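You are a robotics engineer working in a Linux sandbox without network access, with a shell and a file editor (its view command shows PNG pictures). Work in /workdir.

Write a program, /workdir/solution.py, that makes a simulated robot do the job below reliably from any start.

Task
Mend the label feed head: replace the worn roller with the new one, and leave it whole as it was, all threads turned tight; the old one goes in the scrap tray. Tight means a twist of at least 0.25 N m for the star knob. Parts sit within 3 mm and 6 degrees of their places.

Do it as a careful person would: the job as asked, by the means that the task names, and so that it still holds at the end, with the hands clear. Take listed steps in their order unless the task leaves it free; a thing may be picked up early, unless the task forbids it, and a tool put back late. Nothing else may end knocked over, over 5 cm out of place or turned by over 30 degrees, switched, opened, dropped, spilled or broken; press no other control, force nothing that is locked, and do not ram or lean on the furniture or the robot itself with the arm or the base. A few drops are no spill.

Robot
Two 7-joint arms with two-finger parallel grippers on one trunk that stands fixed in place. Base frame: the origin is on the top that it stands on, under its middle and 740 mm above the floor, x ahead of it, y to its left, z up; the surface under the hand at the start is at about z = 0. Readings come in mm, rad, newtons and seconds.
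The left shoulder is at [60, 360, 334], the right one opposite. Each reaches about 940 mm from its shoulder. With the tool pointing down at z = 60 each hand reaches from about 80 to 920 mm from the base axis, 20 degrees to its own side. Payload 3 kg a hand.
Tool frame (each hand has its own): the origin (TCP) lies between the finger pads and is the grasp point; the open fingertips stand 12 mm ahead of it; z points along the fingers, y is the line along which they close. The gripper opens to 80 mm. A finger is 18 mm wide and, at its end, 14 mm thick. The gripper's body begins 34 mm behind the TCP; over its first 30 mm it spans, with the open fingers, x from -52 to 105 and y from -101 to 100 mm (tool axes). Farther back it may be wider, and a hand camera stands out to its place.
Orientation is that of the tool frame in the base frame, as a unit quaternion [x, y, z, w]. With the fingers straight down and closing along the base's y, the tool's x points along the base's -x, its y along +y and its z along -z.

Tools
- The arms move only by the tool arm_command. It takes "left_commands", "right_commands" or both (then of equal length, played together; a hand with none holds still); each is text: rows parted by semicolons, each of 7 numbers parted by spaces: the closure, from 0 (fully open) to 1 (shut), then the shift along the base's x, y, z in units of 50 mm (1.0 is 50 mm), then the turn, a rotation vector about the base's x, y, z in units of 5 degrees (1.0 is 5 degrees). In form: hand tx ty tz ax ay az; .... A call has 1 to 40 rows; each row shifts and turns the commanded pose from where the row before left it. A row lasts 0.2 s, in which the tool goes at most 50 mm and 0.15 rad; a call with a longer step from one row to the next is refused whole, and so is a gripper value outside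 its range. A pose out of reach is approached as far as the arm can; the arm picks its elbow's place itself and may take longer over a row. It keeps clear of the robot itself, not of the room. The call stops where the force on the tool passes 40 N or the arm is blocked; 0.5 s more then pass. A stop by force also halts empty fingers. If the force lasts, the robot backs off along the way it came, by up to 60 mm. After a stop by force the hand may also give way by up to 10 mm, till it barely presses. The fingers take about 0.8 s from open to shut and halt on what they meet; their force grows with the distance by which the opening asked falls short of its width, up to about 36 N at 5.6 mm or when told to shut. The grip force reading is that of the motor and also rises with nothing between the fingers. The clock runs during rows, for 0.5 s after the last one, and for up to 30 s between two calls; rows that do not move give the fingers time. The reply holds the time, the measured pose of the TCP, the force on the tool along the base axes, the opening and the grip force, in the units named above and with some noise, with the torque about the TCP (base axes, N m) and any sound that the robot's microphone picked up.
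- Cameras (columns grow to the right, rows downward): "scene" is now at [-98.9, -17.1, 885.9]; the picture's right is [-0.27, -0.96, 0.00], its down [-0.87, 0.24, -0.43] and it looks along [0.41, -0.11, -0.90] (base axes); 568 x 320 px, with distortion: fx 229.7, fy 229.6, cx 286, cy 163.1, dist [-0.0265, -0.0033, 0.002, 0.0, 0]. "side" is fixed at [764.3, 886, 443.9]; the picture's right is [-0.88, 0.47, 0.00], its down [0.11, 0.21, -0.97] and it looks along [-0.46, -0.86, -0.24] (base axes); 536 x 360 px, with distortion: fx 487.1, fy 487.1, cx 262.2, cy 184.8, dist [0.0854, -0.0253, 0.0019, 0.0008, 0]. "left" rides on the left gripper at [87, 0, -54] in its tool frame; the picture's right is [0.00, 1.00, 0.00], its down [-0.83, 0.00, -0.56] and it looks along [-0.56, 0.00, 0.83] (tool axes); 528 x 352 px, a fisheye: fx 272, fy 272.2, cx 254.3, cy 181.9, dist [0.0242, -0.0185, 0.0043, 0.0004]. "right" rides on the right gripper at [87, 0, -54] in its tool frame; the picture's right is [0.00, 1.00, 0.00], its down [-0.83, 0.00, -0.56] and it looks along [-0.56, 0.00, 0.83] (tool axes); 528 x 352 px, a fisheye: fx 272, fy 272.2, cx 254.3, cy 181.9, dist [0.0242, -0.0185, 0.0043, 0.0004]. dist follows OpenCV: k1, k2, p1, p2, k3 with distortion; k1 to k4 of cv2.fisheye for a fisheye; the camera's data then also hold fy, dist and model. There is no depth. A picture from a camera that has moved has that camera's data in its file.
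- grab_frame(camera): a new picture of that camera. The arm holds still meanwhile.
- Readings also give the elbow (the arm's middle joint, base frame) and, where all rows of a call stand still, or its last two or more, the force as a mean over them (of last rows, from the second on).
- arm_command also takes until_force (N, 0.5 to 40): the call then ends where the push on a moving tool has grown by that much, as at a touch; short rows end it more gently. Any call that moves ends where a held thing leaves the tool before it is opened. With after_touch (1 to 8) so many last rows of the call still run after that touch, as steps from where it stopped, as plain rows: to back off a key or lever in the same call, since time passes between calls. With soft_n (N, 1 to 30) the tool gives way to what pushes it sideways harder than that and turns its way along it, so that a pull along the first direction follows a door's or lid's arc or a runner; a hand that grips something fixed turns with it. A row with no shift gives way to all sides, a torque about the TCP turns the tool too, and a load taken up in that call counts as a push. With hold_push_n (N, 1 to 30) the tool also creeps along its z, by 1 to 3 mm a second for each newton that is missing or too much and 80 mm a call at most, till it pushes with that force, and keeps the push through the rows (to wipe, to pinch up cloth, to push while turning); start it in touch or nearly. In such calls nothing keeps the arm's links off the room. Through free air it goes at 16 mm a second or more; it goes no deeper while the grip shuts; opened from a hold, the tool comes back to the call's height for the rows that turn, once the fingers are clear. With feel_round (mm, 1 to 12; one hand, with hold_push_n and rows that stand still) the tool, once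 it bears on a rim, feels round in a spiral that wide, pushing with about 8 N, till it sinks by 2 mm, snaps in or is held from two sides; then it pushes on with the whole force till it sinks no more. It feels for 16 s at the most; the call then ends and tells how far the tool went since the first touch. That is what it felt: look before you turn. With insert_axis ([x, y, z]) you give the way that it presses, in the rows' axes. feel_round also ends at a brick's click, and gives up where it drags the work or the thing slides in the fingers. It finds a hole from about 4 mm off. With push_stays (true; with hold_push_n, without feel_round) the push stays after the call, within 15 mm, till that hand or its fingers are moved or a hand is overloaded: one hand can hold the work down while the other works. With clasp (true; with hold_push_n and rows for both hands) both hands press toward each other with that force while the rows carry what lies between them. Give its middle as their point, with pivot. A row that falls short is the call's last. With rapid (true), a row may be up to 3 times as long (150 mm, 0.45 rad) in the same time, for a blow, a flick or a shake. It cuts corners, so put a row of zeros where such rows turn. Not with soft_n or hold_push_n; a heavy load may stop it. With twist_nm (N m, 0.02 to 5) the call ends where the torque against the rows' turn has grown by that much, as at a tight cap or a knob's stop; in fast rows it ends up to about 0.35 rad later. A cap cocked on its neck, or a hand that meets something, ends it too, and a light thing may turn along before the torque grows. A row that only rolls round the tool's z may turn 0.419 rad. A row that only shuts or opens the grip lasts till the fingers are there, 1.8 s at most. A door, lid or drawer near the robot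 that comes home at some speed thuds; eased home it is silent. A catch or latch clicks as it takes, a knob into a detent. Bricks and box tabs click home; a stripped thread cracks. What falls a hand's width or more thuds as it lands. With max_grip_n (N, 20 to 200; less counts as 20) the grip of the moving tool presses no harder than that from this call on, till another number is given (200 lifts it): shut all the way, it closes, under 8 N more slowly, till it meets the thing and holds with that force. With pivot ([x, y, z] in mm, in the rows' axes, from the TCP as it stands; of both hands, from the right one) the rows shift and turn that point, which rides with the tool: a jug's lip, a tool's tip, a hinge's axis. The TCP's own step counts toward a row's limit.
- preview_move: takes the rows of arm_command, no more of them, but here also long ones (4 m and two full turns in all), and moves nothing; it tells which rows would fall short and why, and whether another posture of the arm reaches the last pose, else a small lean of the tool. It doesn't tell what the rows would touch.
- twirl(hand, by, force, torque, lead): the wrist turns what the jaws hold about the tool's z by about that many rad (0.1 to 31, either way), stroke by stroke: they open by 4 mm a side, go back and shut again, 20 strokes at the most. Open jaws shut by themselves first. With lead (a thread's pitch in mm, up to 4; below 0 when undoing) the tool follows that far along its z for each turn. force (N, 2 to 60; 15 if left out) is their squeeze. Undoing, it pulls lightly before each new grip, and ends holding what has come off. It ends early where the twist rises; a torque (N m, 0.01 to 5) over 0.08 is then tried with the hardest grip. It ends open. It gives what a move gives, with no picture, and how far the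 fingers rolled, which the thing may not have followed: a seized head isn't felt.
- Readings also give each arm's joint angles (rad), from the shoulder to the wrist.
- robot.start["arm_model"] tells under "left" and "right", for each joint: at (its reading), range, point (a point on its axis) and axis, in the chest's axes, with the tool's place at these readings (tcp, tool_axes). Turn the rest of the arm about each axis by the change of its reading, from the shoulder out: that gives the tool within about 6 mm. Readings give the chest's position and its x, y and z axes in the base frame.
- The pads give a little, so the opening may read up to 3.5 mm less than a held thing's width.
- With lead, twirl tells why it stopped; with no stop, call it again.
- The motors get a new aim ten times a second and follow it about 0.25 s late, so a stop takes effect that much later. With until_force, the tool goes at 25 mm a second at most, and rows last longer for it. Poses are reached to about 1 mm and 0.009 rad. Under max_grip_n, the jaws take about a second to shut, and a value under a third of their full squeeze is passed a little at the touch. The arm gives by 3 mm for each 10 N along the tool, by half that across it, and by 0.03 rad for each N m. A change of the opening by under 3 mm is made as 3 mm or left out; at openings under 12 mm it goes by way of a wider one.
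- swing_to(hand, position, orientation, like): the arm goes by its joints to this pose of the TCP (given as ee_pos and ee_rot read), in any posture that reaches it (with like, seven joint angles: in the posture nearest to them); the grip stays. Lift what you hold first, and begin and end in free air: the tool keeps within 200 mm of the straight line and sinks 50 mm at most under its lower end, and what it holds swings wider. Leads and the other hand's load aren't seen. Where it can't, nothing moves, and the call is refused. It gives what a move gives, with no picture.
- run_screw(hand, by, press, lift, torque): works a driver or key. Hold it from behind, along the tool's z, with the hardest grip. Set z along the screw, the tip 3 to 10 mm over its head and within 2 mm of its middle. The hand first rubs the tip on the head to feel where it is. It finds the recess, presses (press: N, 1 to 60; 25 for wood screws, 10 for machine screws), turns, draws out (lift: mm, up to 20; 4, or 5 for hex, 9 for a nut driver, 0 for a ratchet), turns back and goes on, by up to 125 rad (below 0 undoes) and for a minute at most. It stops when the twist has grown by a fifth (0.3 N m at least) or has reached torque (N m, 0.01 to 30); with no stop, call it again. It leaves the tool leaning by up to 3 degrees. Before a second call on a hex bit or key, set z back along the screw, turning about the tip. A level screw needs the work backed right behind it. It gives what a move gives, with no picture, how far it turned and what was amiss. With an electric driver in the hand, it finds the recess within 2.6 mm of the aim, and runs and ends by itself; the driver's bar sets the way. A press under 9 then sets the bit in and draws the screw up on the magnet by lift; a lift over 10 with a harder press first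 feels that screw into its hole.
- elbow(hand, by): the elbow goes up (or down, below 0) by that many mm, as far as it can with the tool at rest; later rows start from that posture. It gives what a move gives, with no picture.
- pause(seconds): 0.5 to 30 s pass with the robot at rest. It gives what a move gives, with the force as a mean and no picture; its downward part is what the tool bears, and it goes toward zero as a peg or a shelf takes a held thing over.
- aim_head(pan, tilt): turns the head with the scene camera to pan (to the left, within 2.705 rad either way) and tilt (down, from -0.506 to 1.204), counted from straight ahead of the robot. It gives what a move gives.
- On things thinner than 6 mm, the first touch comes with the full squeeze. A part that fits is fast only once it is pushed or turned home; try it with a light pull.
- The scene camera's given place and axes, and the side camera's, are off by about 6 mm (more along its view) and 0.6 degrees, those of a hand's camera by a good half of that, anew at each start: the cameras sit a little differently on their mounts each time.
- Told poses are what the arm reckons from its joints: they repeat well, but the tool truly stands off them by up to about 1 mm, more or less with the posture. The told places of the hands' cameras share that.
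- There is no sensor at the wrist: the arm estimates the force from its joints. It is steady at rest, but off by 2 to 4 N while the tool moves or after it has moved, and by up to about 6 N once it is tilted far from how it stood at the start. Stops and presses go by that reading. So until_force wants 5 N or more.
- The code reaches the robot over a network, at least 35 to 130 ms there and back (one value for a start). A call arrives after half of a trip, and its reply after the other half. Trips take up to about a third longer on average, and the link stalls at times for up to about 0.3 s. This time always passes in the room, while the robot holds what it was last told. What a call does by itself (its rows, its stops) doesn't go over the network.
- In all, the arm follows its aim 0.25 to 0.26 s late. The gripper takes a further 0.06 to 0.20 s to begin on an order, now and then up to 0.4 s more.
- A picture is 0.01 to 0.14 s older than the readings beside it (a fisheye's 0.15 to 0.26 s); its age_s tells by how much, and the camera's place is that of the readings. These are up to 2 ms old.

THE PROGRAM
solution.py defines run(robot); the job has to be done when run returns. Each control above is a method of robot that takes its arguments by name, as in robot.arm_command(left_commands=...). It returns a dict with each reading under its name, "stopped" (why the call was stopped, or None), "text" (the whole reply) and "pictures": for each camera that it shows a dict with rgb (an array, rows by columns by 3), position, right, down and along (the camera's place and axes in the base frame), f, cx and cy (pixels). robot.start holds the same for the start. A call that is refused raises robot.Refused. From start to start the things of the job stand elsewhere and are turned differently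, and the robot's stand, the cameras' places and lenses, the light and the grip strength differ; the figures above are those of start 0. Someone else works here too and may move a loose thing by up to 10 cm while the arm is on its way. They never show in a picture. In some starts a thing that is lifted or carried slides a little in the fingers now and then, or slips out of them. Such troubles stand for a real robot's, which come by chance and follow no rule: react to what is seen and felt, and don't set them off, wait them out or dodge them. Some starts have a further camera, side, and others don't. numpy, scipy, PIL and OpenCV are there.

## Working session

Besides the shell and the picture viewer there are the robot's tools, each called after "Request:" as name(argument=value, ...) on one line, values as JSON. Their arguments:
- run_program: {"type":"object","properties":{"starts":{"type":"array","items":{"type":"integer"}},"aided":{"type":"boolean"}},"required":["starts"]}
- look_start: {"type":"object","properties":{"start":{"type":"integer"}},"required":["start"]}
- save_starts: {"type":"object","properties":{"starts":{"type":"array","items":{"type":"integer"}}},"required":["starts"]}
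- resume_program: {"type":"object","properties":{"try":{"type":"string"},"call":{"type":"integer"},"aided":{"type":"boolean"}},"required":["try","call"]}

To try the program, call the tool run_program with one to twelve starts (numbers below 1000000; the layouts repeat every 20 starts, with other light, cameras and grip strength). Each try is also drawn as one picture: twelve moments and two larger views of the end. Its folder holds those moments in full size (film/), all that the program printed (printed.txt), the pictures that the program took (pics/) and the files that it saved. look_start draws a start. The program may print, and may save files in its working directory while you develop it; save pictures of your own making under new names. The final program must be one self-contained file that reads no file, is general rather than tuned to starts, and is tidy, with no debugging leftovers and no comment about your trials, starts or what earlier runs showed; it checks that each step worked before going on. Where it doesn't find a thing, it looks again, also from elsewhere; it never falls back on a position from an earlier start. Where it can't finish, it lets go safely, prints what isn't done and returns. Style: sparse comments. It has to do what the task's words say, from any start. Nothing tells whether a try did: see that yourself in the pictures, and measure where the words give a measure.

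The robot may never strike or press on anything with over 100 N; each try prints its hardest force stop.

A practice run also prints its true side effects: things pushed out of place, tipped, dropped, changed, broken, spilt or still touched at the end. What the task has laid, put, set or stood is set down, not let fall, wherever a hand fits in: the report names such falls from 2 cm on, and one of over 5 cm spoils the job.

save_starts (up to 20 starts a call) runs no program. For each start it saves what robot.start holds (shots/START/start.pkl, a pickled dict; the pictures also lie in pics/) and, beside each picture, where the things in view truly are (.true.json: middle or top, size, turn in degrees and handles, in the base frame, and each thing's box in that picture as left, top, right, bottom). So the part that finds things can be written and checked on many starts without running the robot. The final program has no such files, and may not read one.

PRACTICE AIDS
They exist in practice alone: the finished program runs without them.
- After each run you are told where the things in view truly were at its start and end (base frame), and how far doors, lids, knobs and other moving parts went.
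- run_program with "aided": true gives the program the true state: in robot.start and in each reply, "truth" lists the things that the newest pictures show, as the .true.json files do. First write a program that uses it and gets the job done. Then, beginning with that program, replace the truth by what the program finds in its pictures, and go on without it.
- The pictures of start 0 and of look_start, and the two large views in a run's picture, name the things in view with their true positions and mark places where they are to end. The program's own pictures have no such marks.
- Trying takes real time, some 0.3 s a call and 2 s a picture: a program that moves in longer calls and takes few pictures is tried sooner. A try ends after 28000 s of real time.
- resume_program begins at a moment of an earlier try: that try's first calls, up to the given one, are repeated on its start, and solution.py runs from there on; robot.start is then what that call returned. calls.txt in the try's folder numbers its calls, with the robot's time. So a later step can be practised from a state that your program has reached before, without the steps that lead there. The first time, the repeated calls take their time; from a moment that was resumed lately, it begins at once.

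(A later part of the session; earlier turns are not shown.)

```bash
cd /workdir && wc -l src/* && grep -v '^      t=' runs/011_start0/log.txt | cut -c1-210 | head -150
```

```text
  110 src/a_geometry.py
  137 src/b_vision.py
   70 src/c_parts.py
   79 src/d_finding.py
  195 src/e_arm.py
  112 src/f_room.py
  132 src/g_handling.py
  264 src/h_job.py
 1099 total
  > survey  t=0.0
    travel left  v000 -> [330. 640. 400.] yaw [0. 0. 0.] twist -1
    travel right  v000 -> [ 330. -640.  400.] yaw [-0.  0.  0.] twist 1
    travel left  v001 -> [ 266.  -106.5  195. ] yaw [-180.2    0.     0. ] twist -69
    travel left  v002 -> [260.2 -43.5 195. ] yaw [-236.4    0.     0. ] twist -128
    travel left  v003 -> [ 260.2 -153.5  195. ] yaw [-116.4    0.     0. ] twist -3
    travel left  v004 -> [260.2 -98.5 195. ] yaw [3.6 0.  0. ] twist 115
    calibrate left    v005 q=0.72 [255.4 -99.6   0. ] y-90.1 l0.0 mount [-2.5  1.2 -1.3] q [0.85, 0.85, 0.84, 0.84, 0.82, 0.83, 0.72]
    calibrate left    v005 q=0.60 [255.4 -99.5   0. ] y-90.1 l0.0 mount [-2.6  1.2 -1.2] q [0.6]
  > take_off first star knob t=29.8
  > pull_off first star knob t=29.8
    travel left  v005 -> [255.5 -21.6 156.6] yaw [-227.9    0.     0. ] twist -120
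  > lay_aside left first star knob  t=130.7
    measure_hold  v007 True hold [ 0.4  0.  -1.3] y-120.1 l0.3 at [255.5 -21.3 130.7] y-88.6 l0.5 | true [255.0, -22.0, 142.0] y-88.0 l0 err [ 0.4  0.6 -0. ] q (0.72, 0.77, 28)
    travel left  v007 -> [ 100.  -120.4   50.8] yaw [-270.    -0.2    0.1] twist -140
  > set_down left first star knob  t=143.8
    measure_hold  v008 True hold [ 0.6  0.1 -1.4] y-120.5 l0.2 at [  98.6 -120.1   29.7] y-29.9 l0.6 | true [99.0, -121.0, 41.0] y-29.0 l1 err [-0.4  1.   0. ] q [0.76]
    sight left first star knob v009 [ 101.1 -120.1    0. ] y-30.3 l0.0 (was [ 100. -120.    0.] y-30.1 l0.0) | true [101.0, -120.0, 12.0] y-30.0 l0 err [ 0.1 -0.1 -0.7] q [0.81, 0.81, 0.79]
  > take_off second star knob t=150.2
  > pull_off second star knob t=150.2
    travel left  v009 -> [ 255.2 -177.6  156.6] yaw [-235.    0.    0.] twist -120
  > lay_aside left second star knob  t=242.9
    measure_hold  v011 True hold [-0.2  0.1  0.3] y-120.4 l1.6 at [ 255.3 -178.2  131.5] y-89.5 l1.7 | true [256.0, -178.0, 142.0] y-89.0 l0 err [-0.4 -0.   0.8] q (0.65, 0.71, 28)
    preview fails [array([ 256. , -177.9,  400. ]), array([ 128. , -158.9,  400. ]), array([   0.1, -139.8,  400. ]), array([   0.1, -139.8,   49.2]), array([   0.1, -139.8,   19.2])] left hand would fall short
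    travel left  v011 -> [479.9 239.8  49.2] yaw [-89.7  -1.6  -0.4] twist -29
  > set_down left second star knob  t=259.4
    measure_hold  v012 True hold [ 1.2 -0.  -0.9] y-120.3 l0.9 at [480.  237.9  29.4] y149.8 l2.4 | true [480.0, 239.0, 41.0] y150.0 l2 err [ 0.  -0.6 -0.3] q (0.75, 0.78, 28)
    sight left second star knob v013 [479.8 240.7   0. ] y150.7 l0.0 (was [480. 240.   0.] y149.9 l0.0) | true [480.0, 241.0, 12.0] y150.0 l0 err [-0.2 -0.3 -0.7] q [0.8, 0.78, 0.77]
  > take_off bridge t=266.5
  > pull_off bridge t=266.5
    travel left  v013 -> [255.4 -99.6 145. ] yaw [-90.1   0.    0. ] twist 22
  > lay_aside left bridge  t=278.9
    measure_hold  v014 True hold [0.1 0.  0.7] y-0.1 l0.2 at [255.9 -99.  131.8] y-90.2 l0.2 | true [256.0, -99.0, 135.0] y-90.0 l0 err [-0.1 -0.   0.8] q [0.92]
    travel left  v014 -> [379.9 400.1  42.3] yaw [-59.9   0.   -0.2] twist -22
  > set_down left bridge  t=285.2
    measure_hold  v015 True hold [0.2 0.  0.6] y-0.1 l0.3 at [380.3 398.2  30. ] y-60.2 l0.4 | true [380.0, 398.0, 34.0] y-60.0 l0 err [0.3 0.2 0. ] q [0.97]
    sight left bridge v016 [380.5 399.8   0.2] y-59.7 l0.0 (was [380. 400.   0.] y-60.1 l0.0) | true [380.0, 400.0, 4.0] y-60.0 l0 err [ 0.5 -0.2  0.2] q [0.99, 0.73]
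  > take_off collar t=291.9
  > pull_off collar t=291.9
    travel left  v016 -> [ 255.3 -116.1  133. ] yaw [-110.1    0.     0. ] twist 3
  > lay_aside left collar  t=310.2
    measure_hold  v017 True hold [ 0.1 -0.   0.5] y20.1 l0.7 at [ 256.  -116.1  120.2] y-90.1 l0.7 | true [256.0, -116.0, 126.0] y-88.0 l1 err [-0.  -0.1  0.2] q [0.97]
    preview fails [array([ 256. , -116.1,  133.2]), array([ 128. , -128.1,  133.2]), array([  -0. , -140.1,  133.2]), array([  -0. , -140.1,   43. ]), array([  -0. , -140.1,   13. ])] left hand would fall short
    preview fails [array([ 256. , -116.1,  133.2]), array([ 128. , -128.1,  133.2]), array([  -0. , -140.1,   43. ]), array([  -0. , -140.1,   13. ])] left hand would fall short: row 5, 6 (row 5: the arm would 
    preview fails [array([ 256. , -116.1,  133.2]), array([122.4, -68.4, 133.2]), array([  -0. , -140.1,  133.2]), array([  -0. , -140.1,   43. ]), array([  -0. , -140.1,   13. ])] left hand would fall short: r
    preview fails [array([ 256. , -116.1,  165. ]), array([122.4, -68.4, 165. ]), array([  -0. , -140.1,  165. ]), array([  -0. , -140.1,   43. ]), array([  -0. , -140.1,   13. ])] left hand would fall short: r
    preview fails [array([ 256. , -116.1,  143.2]), array([122.4, -68.4, 165. ]), array([  -0. , -140.1,  165. ]), array([  -0. , -140.1,   43. ]), array([  -0. , -140.1,   13. ])] left hand would fall short: r
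    preview fails [array([ 256. , -116.1,  133.2]), array([ 118. , -148. ,  133.2]), array([ -20. , -179.9,  133.2]), array([ -20. , -179.9,   43. ]), array([ -20. , -179.9,   13. ])] left hand would fall short
    preview fails [array([ 256. , -116.1,  165. ]), array([ 118., -148.,  165.]), array([ -20. , -179.9,  165. ]), array([ -20. , -179.9,   43. ]), array([ -20. , -179.9,   13. ])] left hand would fall short: r
    preview fails [array([ 256. , -116.1,  143.2]), array([ 118., -148.,  165.]), array([ -20. , -179.9,  165. ]), array([ -20. , -179.9,   43. ]), array([ -20. , -179.9,   13. ])] left hand would fall short: r
    preview fails [array([ 256. , -116.1,  200. ]), array([ 118., -148.,  200.]), array([ -20. , -179.9,  200. ]), array([ -20. , -179.9,   43. ]), array([ -20. , -179.9,   13. ])] left hand would fall short: r
    preview fails [array([ 256. , -116.1,  143.2]), array([ 118., -148.,  200.]), array([ -20. , -179.9,  200. ]), array([ -20. , -179.9,   43. ]), array([ -20. , -179.9,   13. ])] left hand would fall short: r
    preview fails [array([ 256. , -116.1,  400. ]), array([ 118., -168.,  400.]), array([ -20. , -219.9,  400. ]), array([ -20. , -219.9,   43. ]), array([ -20. , -219.9,   13. ])] left hand would fall short: r
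    preview fails [array([ 256. , -116.1,  143.2]), array([ 118., -168.,  400.]), array([ -20. , -219.9,  400. ]), array([ -20. , -219.9,   43. ]), array([ -20. , -219.9,   13. ])] left hand would fall short: r
    travel left  v017 -> [580.  280.1  43. ] yaw [-60.2  -0.7   0. ] twist -6
  > set_down left collar  t=338.0
    measure_hold  v018 True hold [-0.1 -0.1  0.5] y20.1 l0.7 at [579.7 280.1  29.9] y-40.0 l0.3 | true [580.0, 280.0, 35.0] y-38.0 l0 err [-0.4  0.1  0.9] q [1.0]
    sight left collar v019 [580.6 279.    0. ] y-40.1 l0.0 (was [580. 280.   0.] y-40.1 l0.0) | true [580.0, 279.0, 6.0] y-38.0 l0 err [ 0.6 -0.   0. ] q [0.99]
  > scrap  t=344.3
  > pull_off worn roller t=344.3
    travel left  v019 -> [ 255.3 -116.1  133. ] yaw [-110.1    0.     0. ] twist 3
    measure_hold  v020 True hold [-0.6 -0.   0.4] y20.1 l0.6 at [ 255.5 -115.7  119.4] y-90.1 l0.2 | true [255.0, -116.0, 147.0] y-90.0 l0 err [0.4 0.4 0.4] q [0.97]
    travel left  v020 -> [ 304.2 -363.7  128.6] yaw [-116.3    0.5    0.2] twist 0
    sight left scrap tray v021 None (was [ 304.5 -363.1    0. ] y113.8 l0.0) | true [300.0, -370.0, 19.0] y-90.0 l0 err [4.5 6.9 0. ] q [0.12, 0.03]
  > search left scrap tray t=367.5
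    travel left  v021 -> [ 303.5 -363.5  200. ] yaw [-196.4    0.     0. ] twist -80
    sight left scrap tray v022 [ 300.  -369.1   -0. ] y90.2 l0.0 (was [ 304.5 -363.1    0. ] y113.8 l0.0) | true [300.0, -370.0, 19.0] y-90.0 l0 err [ 0.   0.9 -0. ] q [0.68]
    travel left  v022 -> [ 299.7 -369.7  128.6] yaw [-119.9    0.5    0.1] twist -3
    sight left scrap tray v023 [ 300.3 -369.7   -0.1] y89.9 l0.0 (was [ 300.  -369.1   -0. ] y90.2 l0.0) | true [300.0, -370.0, 19.0] y-90.0 l0 err [ 0.3  0.3 -0.1] q [0.78]
  > set_down left worn roller  t=375.5
    measure_hold  v024 True hold [-0.7  0.   0.4] y20.1 l0.5 at [ 300.1 -368.7   79.4] y-100.3 l0.3 | true [300.0, -369.0, 107.0] y-100.0 l0 err [0.1 0.1 0.4] q [0.92]
  > put_back new roller t=382.8
  > pick left new roller t=382.8
    travel left  v024 -> [250.8  90.5  84. ] yaw [-100.    0.    0.] twist -0
    sight left new roller v025 [256.1  90.9   0.1] y0.0 l0.0 (was [250.8  90.5   0. ] y0.0 l0.0) | true [256.0, 91.0, 28.0] y152.0 l0 err [ 0.1 -0.1  0.1] q [0.99]
  > put_on new roller t=397.1
    measure_hold  v026 True hold [ 0.4  0.1 -0. ] y99.5 l0.5 at [255.5  91.   24.7] y0.0 l0.5 | true [256.0, 91.0, 53.0] y152.0 l0 err [-0.3 -0.  -0.3] q [0.98]
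    travel left  v026 -> [ 255.4 -115.7  169. ] yaw [-109.6   -0.1   -0.5] twist 3
    measure_hold  v027 True hold [ 0.5  0.1 -0.1] y99.5 l0.5 at [ 254.8 -116.1  119.2] y-10.2 l0.3 | true [255.0, -116.0, 147.0] y142.0 l0 err [-0.3 -0.1  0.2] q [0.99]
  > put_back collar t=414.6
  > pick left collar t=414.6
    travel left  v027 -> [580.6 279.   40. ] yaw [-60.1  -0.   -0. ] twist -6
    sight left collar v028 [580.3 279.3   0. ] y-40.1 l0.0 (was [580.6 279.    0. ] y-40.1 l0.0) | true [580.0, 279.0, 6.0] y-38.0 l0 err [0.3 0.3 0. ] q [0.97]
  > put_on collar t=428.3
    measure_hold  v029 True hold [-0.7  0.   0.2] y20.3 l0.4 at [580.  279.7  24.9] y-40.1 l0.1 | true [580.0, 279.0, 30.0] y-38.0 l0 err [-0.   0.7  0.9] q [1.0]
    travel left  v029 -> [ 255.1 -116.7  132.3] yaw [-110.4   -0.3    0.1] twist 2
    measure_hold  v030 True hold [-0.7 -0.   0.2] y20.3 l0.4 at [ 255.2 -116.2  119.4] y-90.3 l0.2 | true [255.0, -116.0, 125.0] y-88.0 l0 err [ 0.2 -0.2  0.4] q [0.96]
  > put_back bridge t=446.2
  > pick left bridge t=446.2
    travel left  v030 -> [380.5 399.8  36.2] yaw [-59.7  -0.   -0. ] twist -22
    sight left bridge v031 [380.2 399.5   0.3] y-59.7 l0.0 (was [380.5 399.8   0.2] y-59.7 l0.0) | true [380.0, 400.0, 4.0] y-60.0 l0 err [ 0.2 -0.5  0.3] q [1.0, 0.74]
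  > put_on bridge t=459.4
    measure_hold  v032 True hold [-0.3  0.   0.3] y-0.4 l0.1 at [380.4 399.8  25.9] y-59.8 l0.3 | true [381.0, 400.0, 29.0] y-60.0 l0 err [-0.6 -0.2  0.9] q [0.99]
    travel left  v032 -> [255.3 -99.9 143.7] yaw [-89.7  -0.1  -0.1] twist 22
    measure_hold  v033 True hold [-0.2  0.   0.3] y-0.4 l0.2 at [ 255.9 -100.2  130.8] y-90.3 l0.2 | true [256.0, -101.0, 134.0] y-90.0 l0 err [-0.1  0.8  0.8] q [0.95]
  > screw_on first star knob t=476.1
  > pick left first star knob t=476.1
    travel left  v033 -> [ 101.1 -120.1   50.6] yaw [-90.3   0.   -0. ] twist 40
    sight left first star knob v034 [ 101.  -120.4    0. ] y-30.1 l0.0 (was [ 101.1 -120.1    0. ] y-30.3 l0.0) | true [101.0, -120.0, 12.0] y-30.0 l0 err [ 0.  -0.4 -0.7] q [0.78, 0.78, 0.78]
  > put_on first star knob t=489.5
    measure_hold  v035 True hold [-0.5  0.   0.4] y59.8 l0.1 at [ 101.1 -120.6   25. ] y-30.1 l0.1 | true [101.0, -121.0, 36.0] y-30.0 l0 err [0.1 0.4 0.3] q [0.83]
    travel left  v035 -> [255.5 -22.1 150.1] yaw [-89.8  -0.   -0.1] twist 18
    measure_hold  v036 True hold [-1.4 -0.   1.1] y59.8 l1.3 at [255.  -20.4 131.5] y-30.1 l1.2 | true [255.0, -22.0, 142.0] y-30.0 l0 err [-0.   1.4  0.8] q (0.69, 0.75, 28)
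    measure_hold  v037 False hold [ 0.3  0.  -0.4] y-59.8 l0.1 at [254.9 -21.5 113.1] y89.9 l0.3 | true [255.0, -22.0, 124.0] y90.0 l0 err [-0.2  0.5  0.4] q (0.34, 0.41, 28)
    measure_hold  v038 False hold [ 0.1  0.1 -0.6] y59.8 l0.1 at [254.8 -21.5 112.2] y-150.7 l0.3 | true [255.0, -22.0, 123.0] y-151.0 l0 err [-0.2  0.4  0.5] q (0.35, 0.42, 28)
    measure_hold  v039 True hold [-0.6  0.   0.4] y-179.9 l1.0 at [255.1 -21.9 111.4] y-31.2 l1.1 | true [255.0, -22.0, 122.0] y-31.0 l0 err [ 0.3 -0.   0.7] q (0.41, 0.44, 28)
    measure_hold  v040 False hold [-0.   0.   0.2] y-60.0 l0.1 at [255.  -21.7 110.5] y88.4 l0.2 | true [255.0, -22.0, 121.0] y89.0 l0 err [0.  0.4 0.8] q (0.4, 0.44, 28)
    measure_hold  v041 True hold [-0.1 -0.   0.1] y60.1 l1.6 at [254.9 -21.3 109.9] y-151.9 l1.8 | true [255.0, -22.0, 121.0] y-152.0 l0 err [0.2 0.5 0.2] q (0.4, 0.44, 28)
    measure_hold  v042 True hold [-3.1  0.   2.6] y-179.8 l1.0 at [257.  -22.7 111.3] y-32.1 l1.1 | true [255.0, -22.0, 120.0] y-32.0 l0 err [ 2.2 -0.9  2.6] q (0.39, 0.45, 28)
    measure_hold  v043 True hold [-3.   0.  -0.6] y-60.2 l7.2 at [255.  -21.7 110.7] y87.3 l6.9 | true [255.0, -22.0, 119.0] y87.0 l0 err [ 1.1 -0.4  2.9] q (0.4, 0.46, 28)
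    measure_hold  v044 True hold [-2.1  0.  -1.1] y59.8 l2.9 at [255.5 -22.  108.7] y-152.9 l3.0 | true [255.0, -22.0, 118.0] y-153.0 l0 err [ 1.  -0.3  2. ] q (0.4, 0.42, 28)
    measure_hold  v045 False hold [-0.7  0.  -0.2] y179.9 l0.5 at [255.1 -21.6 107.8] y-33.2 l0.1 | true [255.0, -22.0, 117.0] y-33.0 l0 err [0.2 0.4 2.1] q (0.38, 0.42, 28)
    measure_hold  v046 True hold [-0.1 -0.  -1.9] y-60.3 l0.1 at [255.2 -21.9 106. ] y-61.0 l0.2 | true [255.0, -22.0, 117.0] y-61.0 l0 err [0.2 0.1 0.3] q [0.79]
  > screw_on second star knob t=629.2
  > pick left second star knob t=629.2
    travel left  v046 -> [479.8 240.7  50.6] yaw [-89.3  -0.   -0. ] twist -28
    sight left second star knob v047 [479.7 241.3   0.1] y150.5 l0.0 (was [479.8 240.7   0. ] y150.7 l0.0) | true [480.0, 241.0, 12.0] y150.0 l0 err [-0.3  0.3 -0.6] q [0.8, 0.8, 0.8]
  > put_on second star knob t=641.1
    measure_hold  v048 True hold [ 0.2  0.  -0. ] y-120.3 l0.3 at [479.7 240.8  25. ] y150.1 l0.5 | true [480.0, 241.0, 36.0] y150.0 l0 err [-0.2 -0.1  0.3] q [0.77]
    travel left  v048 -> [ 255.2 -177.4  150.5] yaw [-89.8   0.2  -0.2] twist 25
    measure_hold  v049 True hold [0.1 0.  0.2] y-120.3 l0.2 at [ 255.4 -176.2  131.7] y150.2 l0.3 | true [255.0, -177.0, 143.0] y150.0 l0 err [ 0.3  0.8 -0. ] q [0.77]
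    measure_hold  v050 True hold [ 0.4 -0.  -0. ] y120.0 l0.7 at [ 254.8 -177.5  112.6] y-90.4 l0.7 | true [255.0, -178.0, 124.0] y-90.0 l0 err [-0.1  0.4 -0.1] q (0.49, 0.5, 28)
    measure_hold  v051 True hold [0.6 0.  0.2] y-119.9 l1.2 at [ 255.1 -177.5  111.8] y29.2 l1.0 | true [255.0, -178.0, 123.0] y30.0 l0 err [0.2 0.4 0.1] q (0.46, 0.47, 28)
    measure_hold  v052 True hold [-1.5  0.   1.9] y0.1 l2.1 at [ 257.2 -178.8  112.4] y149.3 l2.1 | true [255.0, -178.0, 122.0] y149.0 l0 err [ 1.8 -0.6  1.7] q (0.49, 0.55, 28)
    measure_hold  v053 True hold [-0.7  0.  -1.2] y120.3 l1.2 at [ 256.  -178.2  110.6] y-90.6 l0.8 | true [255.0, -178.0, 121.0] y-91.0 l0 err [ 0.8 -0.1  0.9] q (0.45, 0.51, 28)
    measure_hold  v054 True hold [ 0.3  0.  -1.6] y-120.2 l0.9 at [ 254.8 -177.1  108.9] y29.4 l0.8 | true [255.0, -178.0, 121.0] y29.0 l0 err [-0.   0.8 -0.8] q (0.48, 0.53, 28)
    measure_hold  v055 True hold [-0.8  0.1  1.3] y0.2 l1.3 at [ 256.6 -178.6  109.5] y148.7 l1.6 | true [255.0, -178.0, 120.0] y149.0 l0 err [ 1.4 -0.4  0.8] q (0.52, 0.59, 28)
    measure_hold  v056 True hold [ 0.6 -0.  -0.8] y119.8 l1.1 at [ 254.7 -177.3  107.7] y-91.5 l1.0 | true [255.0, -178.0, 119.0] y-91.0 l0 err [-0.1  0.5 -0. ] q (0.43, 0.46, 28)
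    measure_hold  v057 True hold [-0.1  0.  -0.5] y-119.8 l1.0 at [ 254.9 -177.3  106.9] y28.5 l0.8 | true [255.0, -178.0, 118.0] y28.0 l0 err [-0.   0.6  0.2] q (0.42, 0.46, 28)
    measure_hold  v058 False hold [ 0.3  0.1 -0.4] y-0.0 l0.2 at [ 255.4 -177.6  106. ] y148.2 l0.1 | true [255.0, -178.0, 117.0] y148.0 l0 err [0.4 0.4 0.3] q (0.37, 0.43, 28)
    measure_hold  v059 True hold [ 0.  -0.1  0.1] y119.7 l0.4 at [ 255.5 -177.6  106.4] y120.7 l0.2 | true [255.0, -178.0, 117.0] y121.0 l0 err [0.5 0.4 0.7] q [0.81]
  > inspect  t=778.1
    travel left  v059 -> [255.4 -99.6 195. ] yaw [-180.1    0.     0. ] twist -68
  > withdraw  t=781.2 q [0.6, 0.16, 0.91, 0.9, 0.9, 0.9, 0.9]
    travel left  v060 -> [330. 640. 400.] yaw [0. 0. 0.] twist -1
!! The feed head is mended.
!! robot time 789.1 real 1083 pictures 60
```

View /workdir/runs/011_start0/film.png

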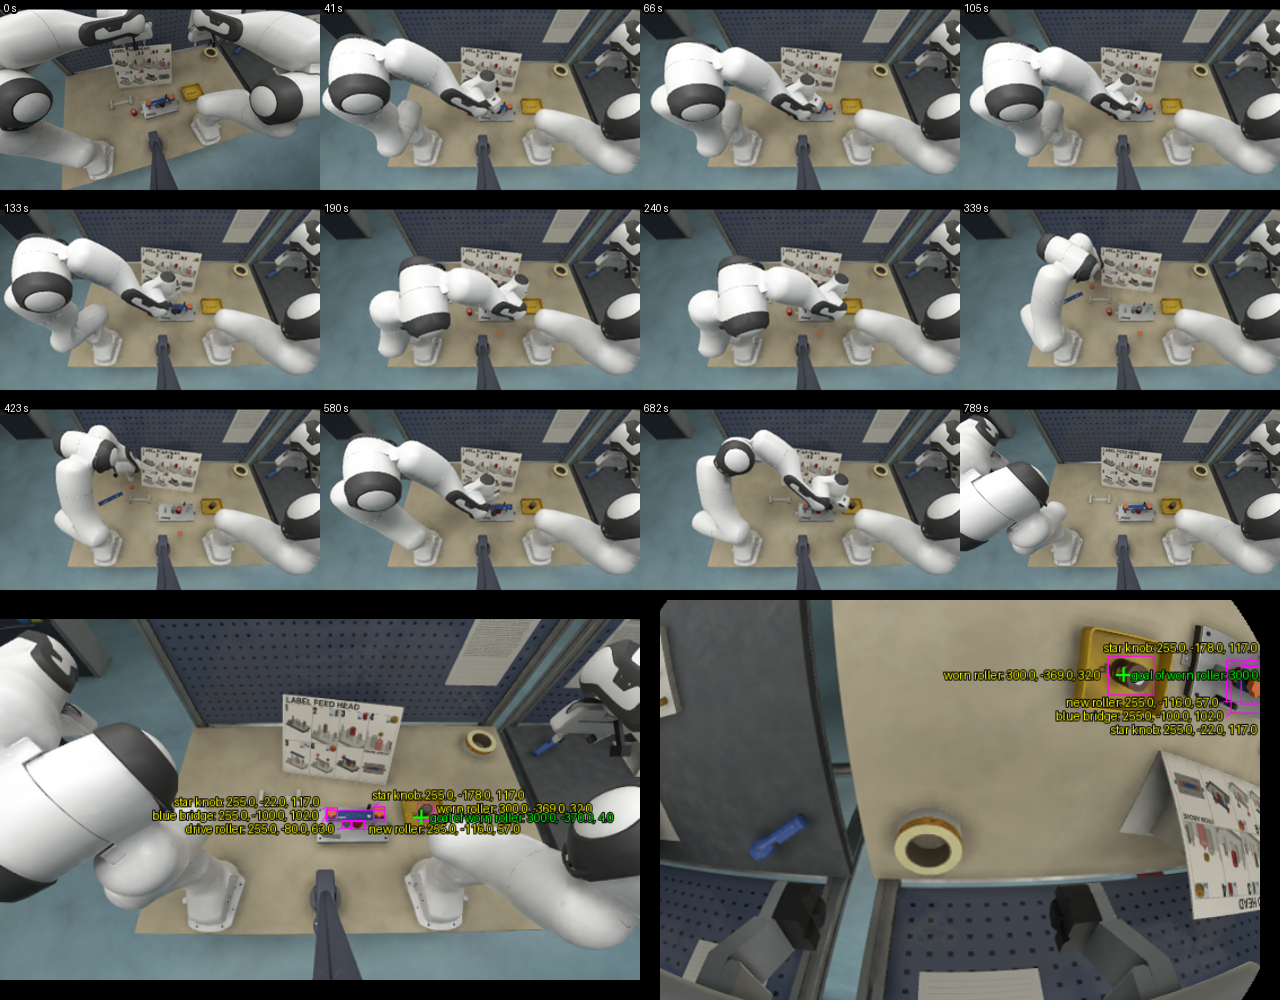

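```bash
cd /workdir && ls && wc -l src/*.py && cat src/a_geometry.py src/b_vision.py src/c_parts.py
```

```text
build.py
debug_tail.py
lib0.py
lib1.py
mont.py
pics
rect.py
runs
shots
solution.py
src
start0
t1.py
t2.py
tmp
  110 src/a_geometry.py
  137 src/b_vision.py
   70 src/c_parts.py
   79 src/d_finding.py
  195 src/e_arm.py
  112 src/f_room.py
  132 src/g_handling.py
  264 src/h_job.py
 1099 total
"""Replaces the worn roller of the label feed head and puts the head together again."""
import cv2
import numpy as np
from scipy.spatial import cKDTree
from scipy.spatial.transform import Rotation

UP = np.array([0.0, 0.0, 1.0])


def frame(at=(0, 0, 0), yaw=0.0, rot=None):
    T = np.eye(4)
    T[:3, :3] = Rotation.from_euler('z', yaw, degrees=True).as_matrix() if rot is None else rot
    T[:3, 3] = at
    return T


def turn(degrees):
    return Rotation.from_rotvec(degrees, degrees=True).as_matrix()


def nudge(v):
    return frame(v[:3], rot=turn(v[3:6]))


def apply(T, P):
    return np.asarray(P, float) @ T[:3, :3].T + T[:3, 3]


def inverse(T):
    return frame(-T[:3, :3].T @ T[:3, 3], rot=T[:3, :3].T)


def heading(v):
    return np.degrees(np.arctan2(v[1], v[0]))


def lean(T):
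    return np.degrees(np.arccos(np.clip(T[2, 2], -1, 1)))


def wrap(angle, period=360.0):
    return (angle + period / 2) % period - period / 2


def unit(v):
    return v / (np.linalg.norm(v, axis=-1, keepdims=True) + 1e-9)


def ring(radius, x=0.0, y=0.0, n=48):
    a = np.arange(n) * 2 * np.pi / n
    r = radius(a) if callable(radius) else radius
    return np.stack([x + r * np.cos(a), y + r * np.sin(a)], 1)


def polygon(corners, step=3.0):
    corners = np.array(corners, float)
    sides = zip(corners, np.roll(corners, -1, 0))
    return np.vstack([np.linspace(a, b, max(2, int(np.linalg.norm(b - a) / step)), endpoint=False) for a, b in sides])


def rectangle(x0, x1, y0, y1, step=3.0):
    return polygon([(x0, y0), (x1, y0), (x1, y1), (x0, y1)], step)


def at_height(xy, z):
    return np.column_stack([xy, np.full(len(xy), float(z))])


class Prism:
    """An outline drawn out from z0 to z1; with z0 == z1, a mark on an upward face."""

    def __init__(self, outline, z0, z1, colour=None, at=None):
        self.outline, self.z0, self.z1, self.colour = outline, z0, z1, colour
        self.at = np.eye(4) if at is None else at
        ahead, behind = np.roll(outline, -1, 0) - outline, outline - np.roll(outline, 1, 0)
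        self.tangent = unit(unit(ahead) + unit(behind))
        self.normal = self.tangent[:, ::-1] * (1, -1)
        self.smooth = np.sum(unit(ahead) * unit(behind), 1) > 0.8

    def placed(self, T):
        return Prism(self.outline, self.z0, self.z1, self.colour, T @ self.at)

    def levels(self, step=12.0):
        heights = np.linspace(self.z0, self.z1, 2 + int((self.z1 - self.z0) / step))
        return apply(self.at, np.array([at_height(self.outline, z) for z in heights]))

    def contour(self, eye):
        """Points of the silhouette seen from eye, with tangents and outward directions."""
        eye = apply(inverse(self.at), eye)
        normal, tangent = at_height(self.normal, 0), at_height(self.tangent, 0)
        facing = np.sum(self.normal * (eye[:2] - self.outline), 1)
        if self.z0 == self.z1:
            keep = self.smooth & (eye[2] > self.z1)
            parts = [(at_height(self.outline, self.z1)[keep], tangent[keep], normal[keep])]
        else:
            parts = []
            for z, way, seen in ((self.z1, 1, eye[2] > self.z1), (self.z0, -1, eye[2] < self.z0)):
                keep = self.smooth & ((facing > 0) != seen)
                parts.append((at_height(self.outline, z)[keep], tangent[keep], normal[keep] + way * UP))
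            heights = np.arange(self.z0 + 2, self.z1 - 1, 2.5)
            following = np.roll(facing, -1)
            for i in np.flatnonzero((facing * following < 0) & self.smooth & np.roll(self.smooth, -1)):
                share = facing[i] / (facing[i] - following[i])
                xy = self.outline[i] * (1 - share) + self.outline[(i + 1) % len(facing)] * share
                ones = np.ones((len(heights), 1))
                parts.append((np.column_stack([ones * xy, heights]), ones * UP, ones * normal[i]))
        P, T, N = (np.vstack(column) for column in zip(*parts))
        return apply(self.at, P), T @ self.at[:3, :3].T, N @ self.at[:3, :3].T


# Hue, its tolerance and the least saturation, in the plane of log(red/green) and log(green/blue).
HUES = {'red': (10, 14, 0.45), 'orange': (39, 16, 0.42), 'yellow': (77, 20, 0.5), 'blue': (-130, 35, 0.3)}


def camera_pose(picture):
    axes = np.column_stack([picture['right'], picture['down'], picture['along']])
    return frame(picture['position'], rot=Rotation.from_matrix(axes).as_matrix())


class View:
    """A picture with the pose of its camera."""

    def __init__(self, picture, pose):
        self.pose = pose
        self.rgb = cv2.GaussianBlur(picture['rgb'].astype(np.float32), (0, 0), 0.6)
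        self.focal = np.array([picture['f'], picture.get('fy', picture['f'])])
        self.centre = np.array([picture['cx'], picture['cy']])
        self.dist = np.array(picture.get('dist', np.zeros(5)), float)
        self.fisheye = picture.get('model') == 'fisheye'
        logs = np.log(self.rgb + 6)
        self.chroma = logs[..., :2] - logs[..., 1:]
        self.brightness = np.log(self.rgb.mean(2) + 6)
        self.hidden = np.zeros(self.rgb.shape[:2], np.uint8)
        self.tints = {}

    def project(self, Q):
        """Pixels of points given in the camera's axes."""
        k = self.dist
        if self.fisheye:
            r = np.hypot(Q[..., :1], Q[..., 1:2]) + 1e-9
            t = np.minimum(np.arctan2(r, Q[..., 2:]), 1.6)
            xy = Q[..., :2] / r * t * (1 + t**2 * (k[0] + t**2 * (k[1] + t**2 * (k[2] + t**2 * k[3]))))
        else:
            xy = Q[..., :2] / np.maximum(Q[..., 2:], 1.0)
            r2 = np.minimum(np.sum(xy**2, -1, keepdims=True), 3.0)
            skew = 2 * xy * np.sum(xy * k[[3, 2]], -1, keepdims=True) + r2 * k[[3, 2]]
            xy = xy * (1 + r2 * (k[0] + r2 * (k[1] + r2 * k[4]))) + skew
        return xy * self.focal + self.centre

    def pixels(self, P):
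        return self.project(apply(inverse(self.pose), P))

    def on_level(self, pixel, z):
        """Where the ray of a pixel meets the height z; None if it doesn't."""
        K = np.array([[self.focal[0], 0, self.centre[0]], [0, self.focal[1], self.centre[1]], [0, 0, 1]])
        undistort = cv2.fisheye.undistortPoints if self.fisheye else cv2.undistortPoints
        ray = self.pose[:3, :3] @ np.append(undistort(np.array([[pixel]], float), K, self.dist).ravel(), 1)
        return self.pose[:3, 3] + ray * (z - self.pose[2, 3]) / ray[2] if unit(ray)[2] < -0.15 else None

    def tint(self, colour):
        """How much each pixel has of a colour."""
        if colour not in self.tints:
            if colour in HUES:
                hue, tolerance, least = HUES[colour]
                off = np.abs(wrap(np.degrees(np.arctan2(self.chroma[..., 1], self.chroma[..., 0])) - hue))
                strength = np.linalg.norm(self.chroma, axis=2) / least
                tint = np.clip(2 * strength - 1.5, 0, 1) * np.clip(2.5 - 2 * off / tolerance, 0, 1)
            elif colour == 'grey':
                tint = -2 * np.linalg.norm(self.chroma, axis=2)
            else:
                tint = self.brightness * (2 if colour == 'light' else -2)
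            self.tints[colour] = tint.astype(np.float32)
        return self.tints[colour]

    @staticmethod
    def sample(image, where, outside=0):
        where = where.astype(np.float32)
        return cv2.remap(image, where[..., 0], where[..., 1], cv2.INTER_LINEAR, borderValue=outside)

    def cover(self, shapes, T):
        """The pixels that a part at the pose T takes up."""
        mask = np.zeros_like(self.hidden)
        for shape in shapes:
            if shape.z1 > shape.z0:
                rings = np.round(16 * self.pixels(apply(T, shape.levels()))).astype(np.int32)
                for outline in rings:
                    cv2.fillPoly(mask, [outline], 1, shift=4)
                for low, high in zip(rings, rings[1:]):
                    for side in np.stack([low, high, np.roll(high, 1, 0), np.roll(low, 1, 0)], 1):
                        cv2.fillConvexPoly(mask, side, 1, shift=4)
        return mask

    def edges(self, shape, T, reach):
        """Pairs points of a shape's outline (pose T in the camera's axes) with edges in the picture."""
        P, tangent, outward = shape.contour(inverse(T)[:3, 3])
        at = self.project(apply(T, P))
        across = unit(self.project(apply(T, P + 0.3 * tangent)) - at)[:, ::-1] * (1, -1)
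        across *= np.sign(np.sum(across * (self.project(apply(T, P + 0.3 * outward)) - at), 1))[:, None]
        if not len(P):
            return P, at, across, np.zeros(0)
        steps = np.arange(-reach - 3, reach + 3.1, 0.5)
        where = at[:, None] + steps[:, None] * across[:, None]
        seen = self.sample(self.hidden, where[:, 4:-4], 1).max(1) == 0
        rgb, tint = self.sample(self.rgb, where), self.sample(self.tint(shape.colour), where)
        slope = np.linalg.norm(rgb[:, 7:-5] - rgb[:, 5:-7], axis=2)
        match = np.clip(tint[:, 2:-10] - tint[:, 10:-2], 0, 1)
        steps, rows = steps[6:-6], np.arange(len(P))
        peak = (slope[:, 1:-1] >= slope[:, :-2]) & (slope[:, 1:-1] > slope[:, 2:])
        merit = (np.sqrt(slope) * match * np.exp(-0.5 * (steps / reach)**2))[:, 1:-1] * peak
        best = merit.argmax(1) + 1
        before, top, after = (slope[rows, best + i] for i in (-1, 0, 1))
        shift = steps[best] + np.clip(0.25 * (after - before) / np.maximum(2 * top - before - after, 1e-3), -0.5, 0.5)
        weight = np.clip(2 * match[rows, best] - 0.3, 0, 1) * np.clip(top / 6, 0, 1) * (merit.max(1) > 0)
        return P[seen], (at + shift[:, None] * across)[seen], across[seen], weight[seen]

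    def blobs(self, colour, least=6):
        """Middles and areas of the patches of a colour."""
        mask = ((self.tint(colour) > 0.5) & (self.hidden == 0)).astype(np.uint8)
        mask = cv2.morphologyEx(mask, cv2.MORPH_CLOSE, np.ones((3, 3), np.uint8))
        _, labels, stats, middles = cv2.connectedComponentsWithStats(mask)
        return [(middles[i], labels == i) for i in np.argsort(-stats[:, 4]) if i and stats[i, 4] >= least]


def fit(terms, spread, reaches=(10, 6, 3, 2, 2)):
    """Adjusts the numbers v till outlines lie on edges; terms(v) lists (view, shape, pose in the camera's axes).

    Returns v, which is held near zero by spread, and the share of the outline that lies on edges.
    """
    spread = np.array(spread, float)
    v = np.zeros(len(spread))
    for reach in reaches:
        found = [view.edges(shape, T, reach) for view, shape, T in terms(v)]
        trust = np.concatenate([weight for *_, weight in found])

        def errors(v):
            return np.concatenate([np.sum((view.project(apply(T, P)) - at) * across, 1)
                                   for (view, _, T), (P, at, across, _) in zip(terms(v), found)])

        error = errors(v)
        J = np.column_stack([(errors(v + step) - error) / 0.01 for step in 0.01 * np.eye(len(v))])
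        step = np.zeros(len(v))
        for scale in (1.0, 0.6, 0.4, 0.25):
            weight = trust / (1 + ((error + J @ step) / (scale * reach))**2)
            step = -np.linalg.solve(J.T @ (J * weight[:, None]) + np.diag(spread**-2),
                                    J.T @ (weight * error) + v / spread**2)
        v = v + step
    return v, np.sum((np.abs(errors(v)) < 1.0) & (trust > 0.2)) / max(len(trust), 20)
class Part:
    """A loose part: its shapes stand on z = 0; the fingers hold it at the height grip, closing along its y."""

    def __init__(self, name, shapes, grip, width, period):
        self.name, self.shapes, self.grip, self.width, self.period = name, shapes, grip, width, period
        self.colour = shapes[0].colour
        self.points = np.vstack([shape.levels().reshape(-1, 3) for shape in shapes if shape.z1 > shape.z0])
        self.height = self.points[:, 2].max()
        self.middle = np.array([0, 0, self.height / 2])
        self.pose = None
        self.seat, self.pin_top, self.seated = None, None, False

    def terms(self, view, T):
        return [(view, shape, T) for shape in self.shapes if shape.colour]


def mark(outline, z, colour):
    return Prism(outline, z, z, colour)


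def roller(name, colour, hub):
    ends = [mark(ring(9, n=32), 56, hub), mark(ring(4.3, n=24), 56, 'dark')]
    return Part(name, [Prism(ring(20), 0.8, 55.2, colour), Prism(ring(9, n=8), 0, 56), *ends], 50, 39.4, 0)


def knob(name):
    star = ring(lambda a: 16.75 + 1.85 * np.cos(6 * a), n=72)
    return Part(name, [Prism(star, 10.6, 22.6, 'orange'), Prism(ring(9, n=16), 0, 10.6)], 19.5, 31.4, 60)


def collar():
    return Part('collar', [Prism(ring(12), 0, 12, 'yellow'), mark(ring(4.3, n=24), 12, 'dark')], 13.5, 21.6, 0)


def bridge():
    holes = [mark(ring(4.5, x, n=20), 8, 'dark') for x in (-POST, DRIVE, SHAFT, POST)]
    arrow = mark(polygon([(39.7, -2.8), (47.1, -14.4), (54.4, -2.8)], 1.5), 8, 'light')
    return Part('bridge', [Prism(rectangle(-98, 98, -16, 16), 0, 8, 'blue'), arrow, *holes], 13, 31.6, 180)


def tray():
    return Part('scrap tray', [Prism(rectangle(-75, 75, -60, 60), 0, 38, 'yellow')], 0, 0, 180)


# The feed head, in its own axes: x along the bridge, y toward its back.
POST, DRIVE, SHAFT = 78.0, -20.5, 16.5
PLATE_TOP, ROLLER_TOP, BRIDGE_SEAT, SHAFT_TOP, KNOB_SEAT, STUD_TOP = 29.0, 85.0, 98.0, 105.0, 106.0, 117.0
PITCH = 1.25
HEAD_SCREWS = [Prism(ring(3.7, x, y, 16), 26.5, 29, 'dark') for x in (-115, 115) for y in (-55, 55)]
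HEAD_BODY = [Prism(rectangle(-132, 132, -63, 63, 8), 0, PLATE_TOP), Prism(rectangle(-112, -43, -58, -43, 8), 0, 80),
             Prism(ring(6, 59, 47, 8), 0, 90), Prism(ring(16, DRIVE, n=16), 0, 97),
             *(Prism(ring(4, x, n=8), 0, SHAFT_TOP) for x in (DRIVE, SHAFT)),
             *(Prism(ring(r, x, n=8), 0, top) for x in (-POST, POST) for r, top in ((8, BRIDGE_SEAT), (4, STUD_TOP)))]

# The hand, in the tool's axes.
DOWN = frame(rot=np.diag([-1.0, 1.0, -1.0]))
MOUNT = frame((87, 0, -54), rot=turn((0, -34.22, 0)) @ turn((0, 0, 90)))


def fingers(opening):
    side = np.array([(0, 12), (0, -7), (8, -7), (17, -16), (17, -45), (30, -45), (30, -16), (15, -2), (14, 12)], float)
    return [Prism(polygon(side + (opening / 2, 0), 8), -9, 9, at=frame(rot=np.array([[0, 0, s], [s, 0, 0], [0, 1, 0]])))
            for s in (1, -1)]


def hand_boxes(opening):
    """The room that the hand takes up, as lowest and highest corners."""
    pad = opening / 2 + 14
    return [((-9, -pad, -7), (9, pad, 12)), ((-10, -pad - 16, -45), (10, pad + 16, -7)),
            ((-36, -102, -110), (36, 102, -34)), ((-52, -25, -110), (105, 25, -34)), ((-55, -55, -280), (55, 55, -110))]
```

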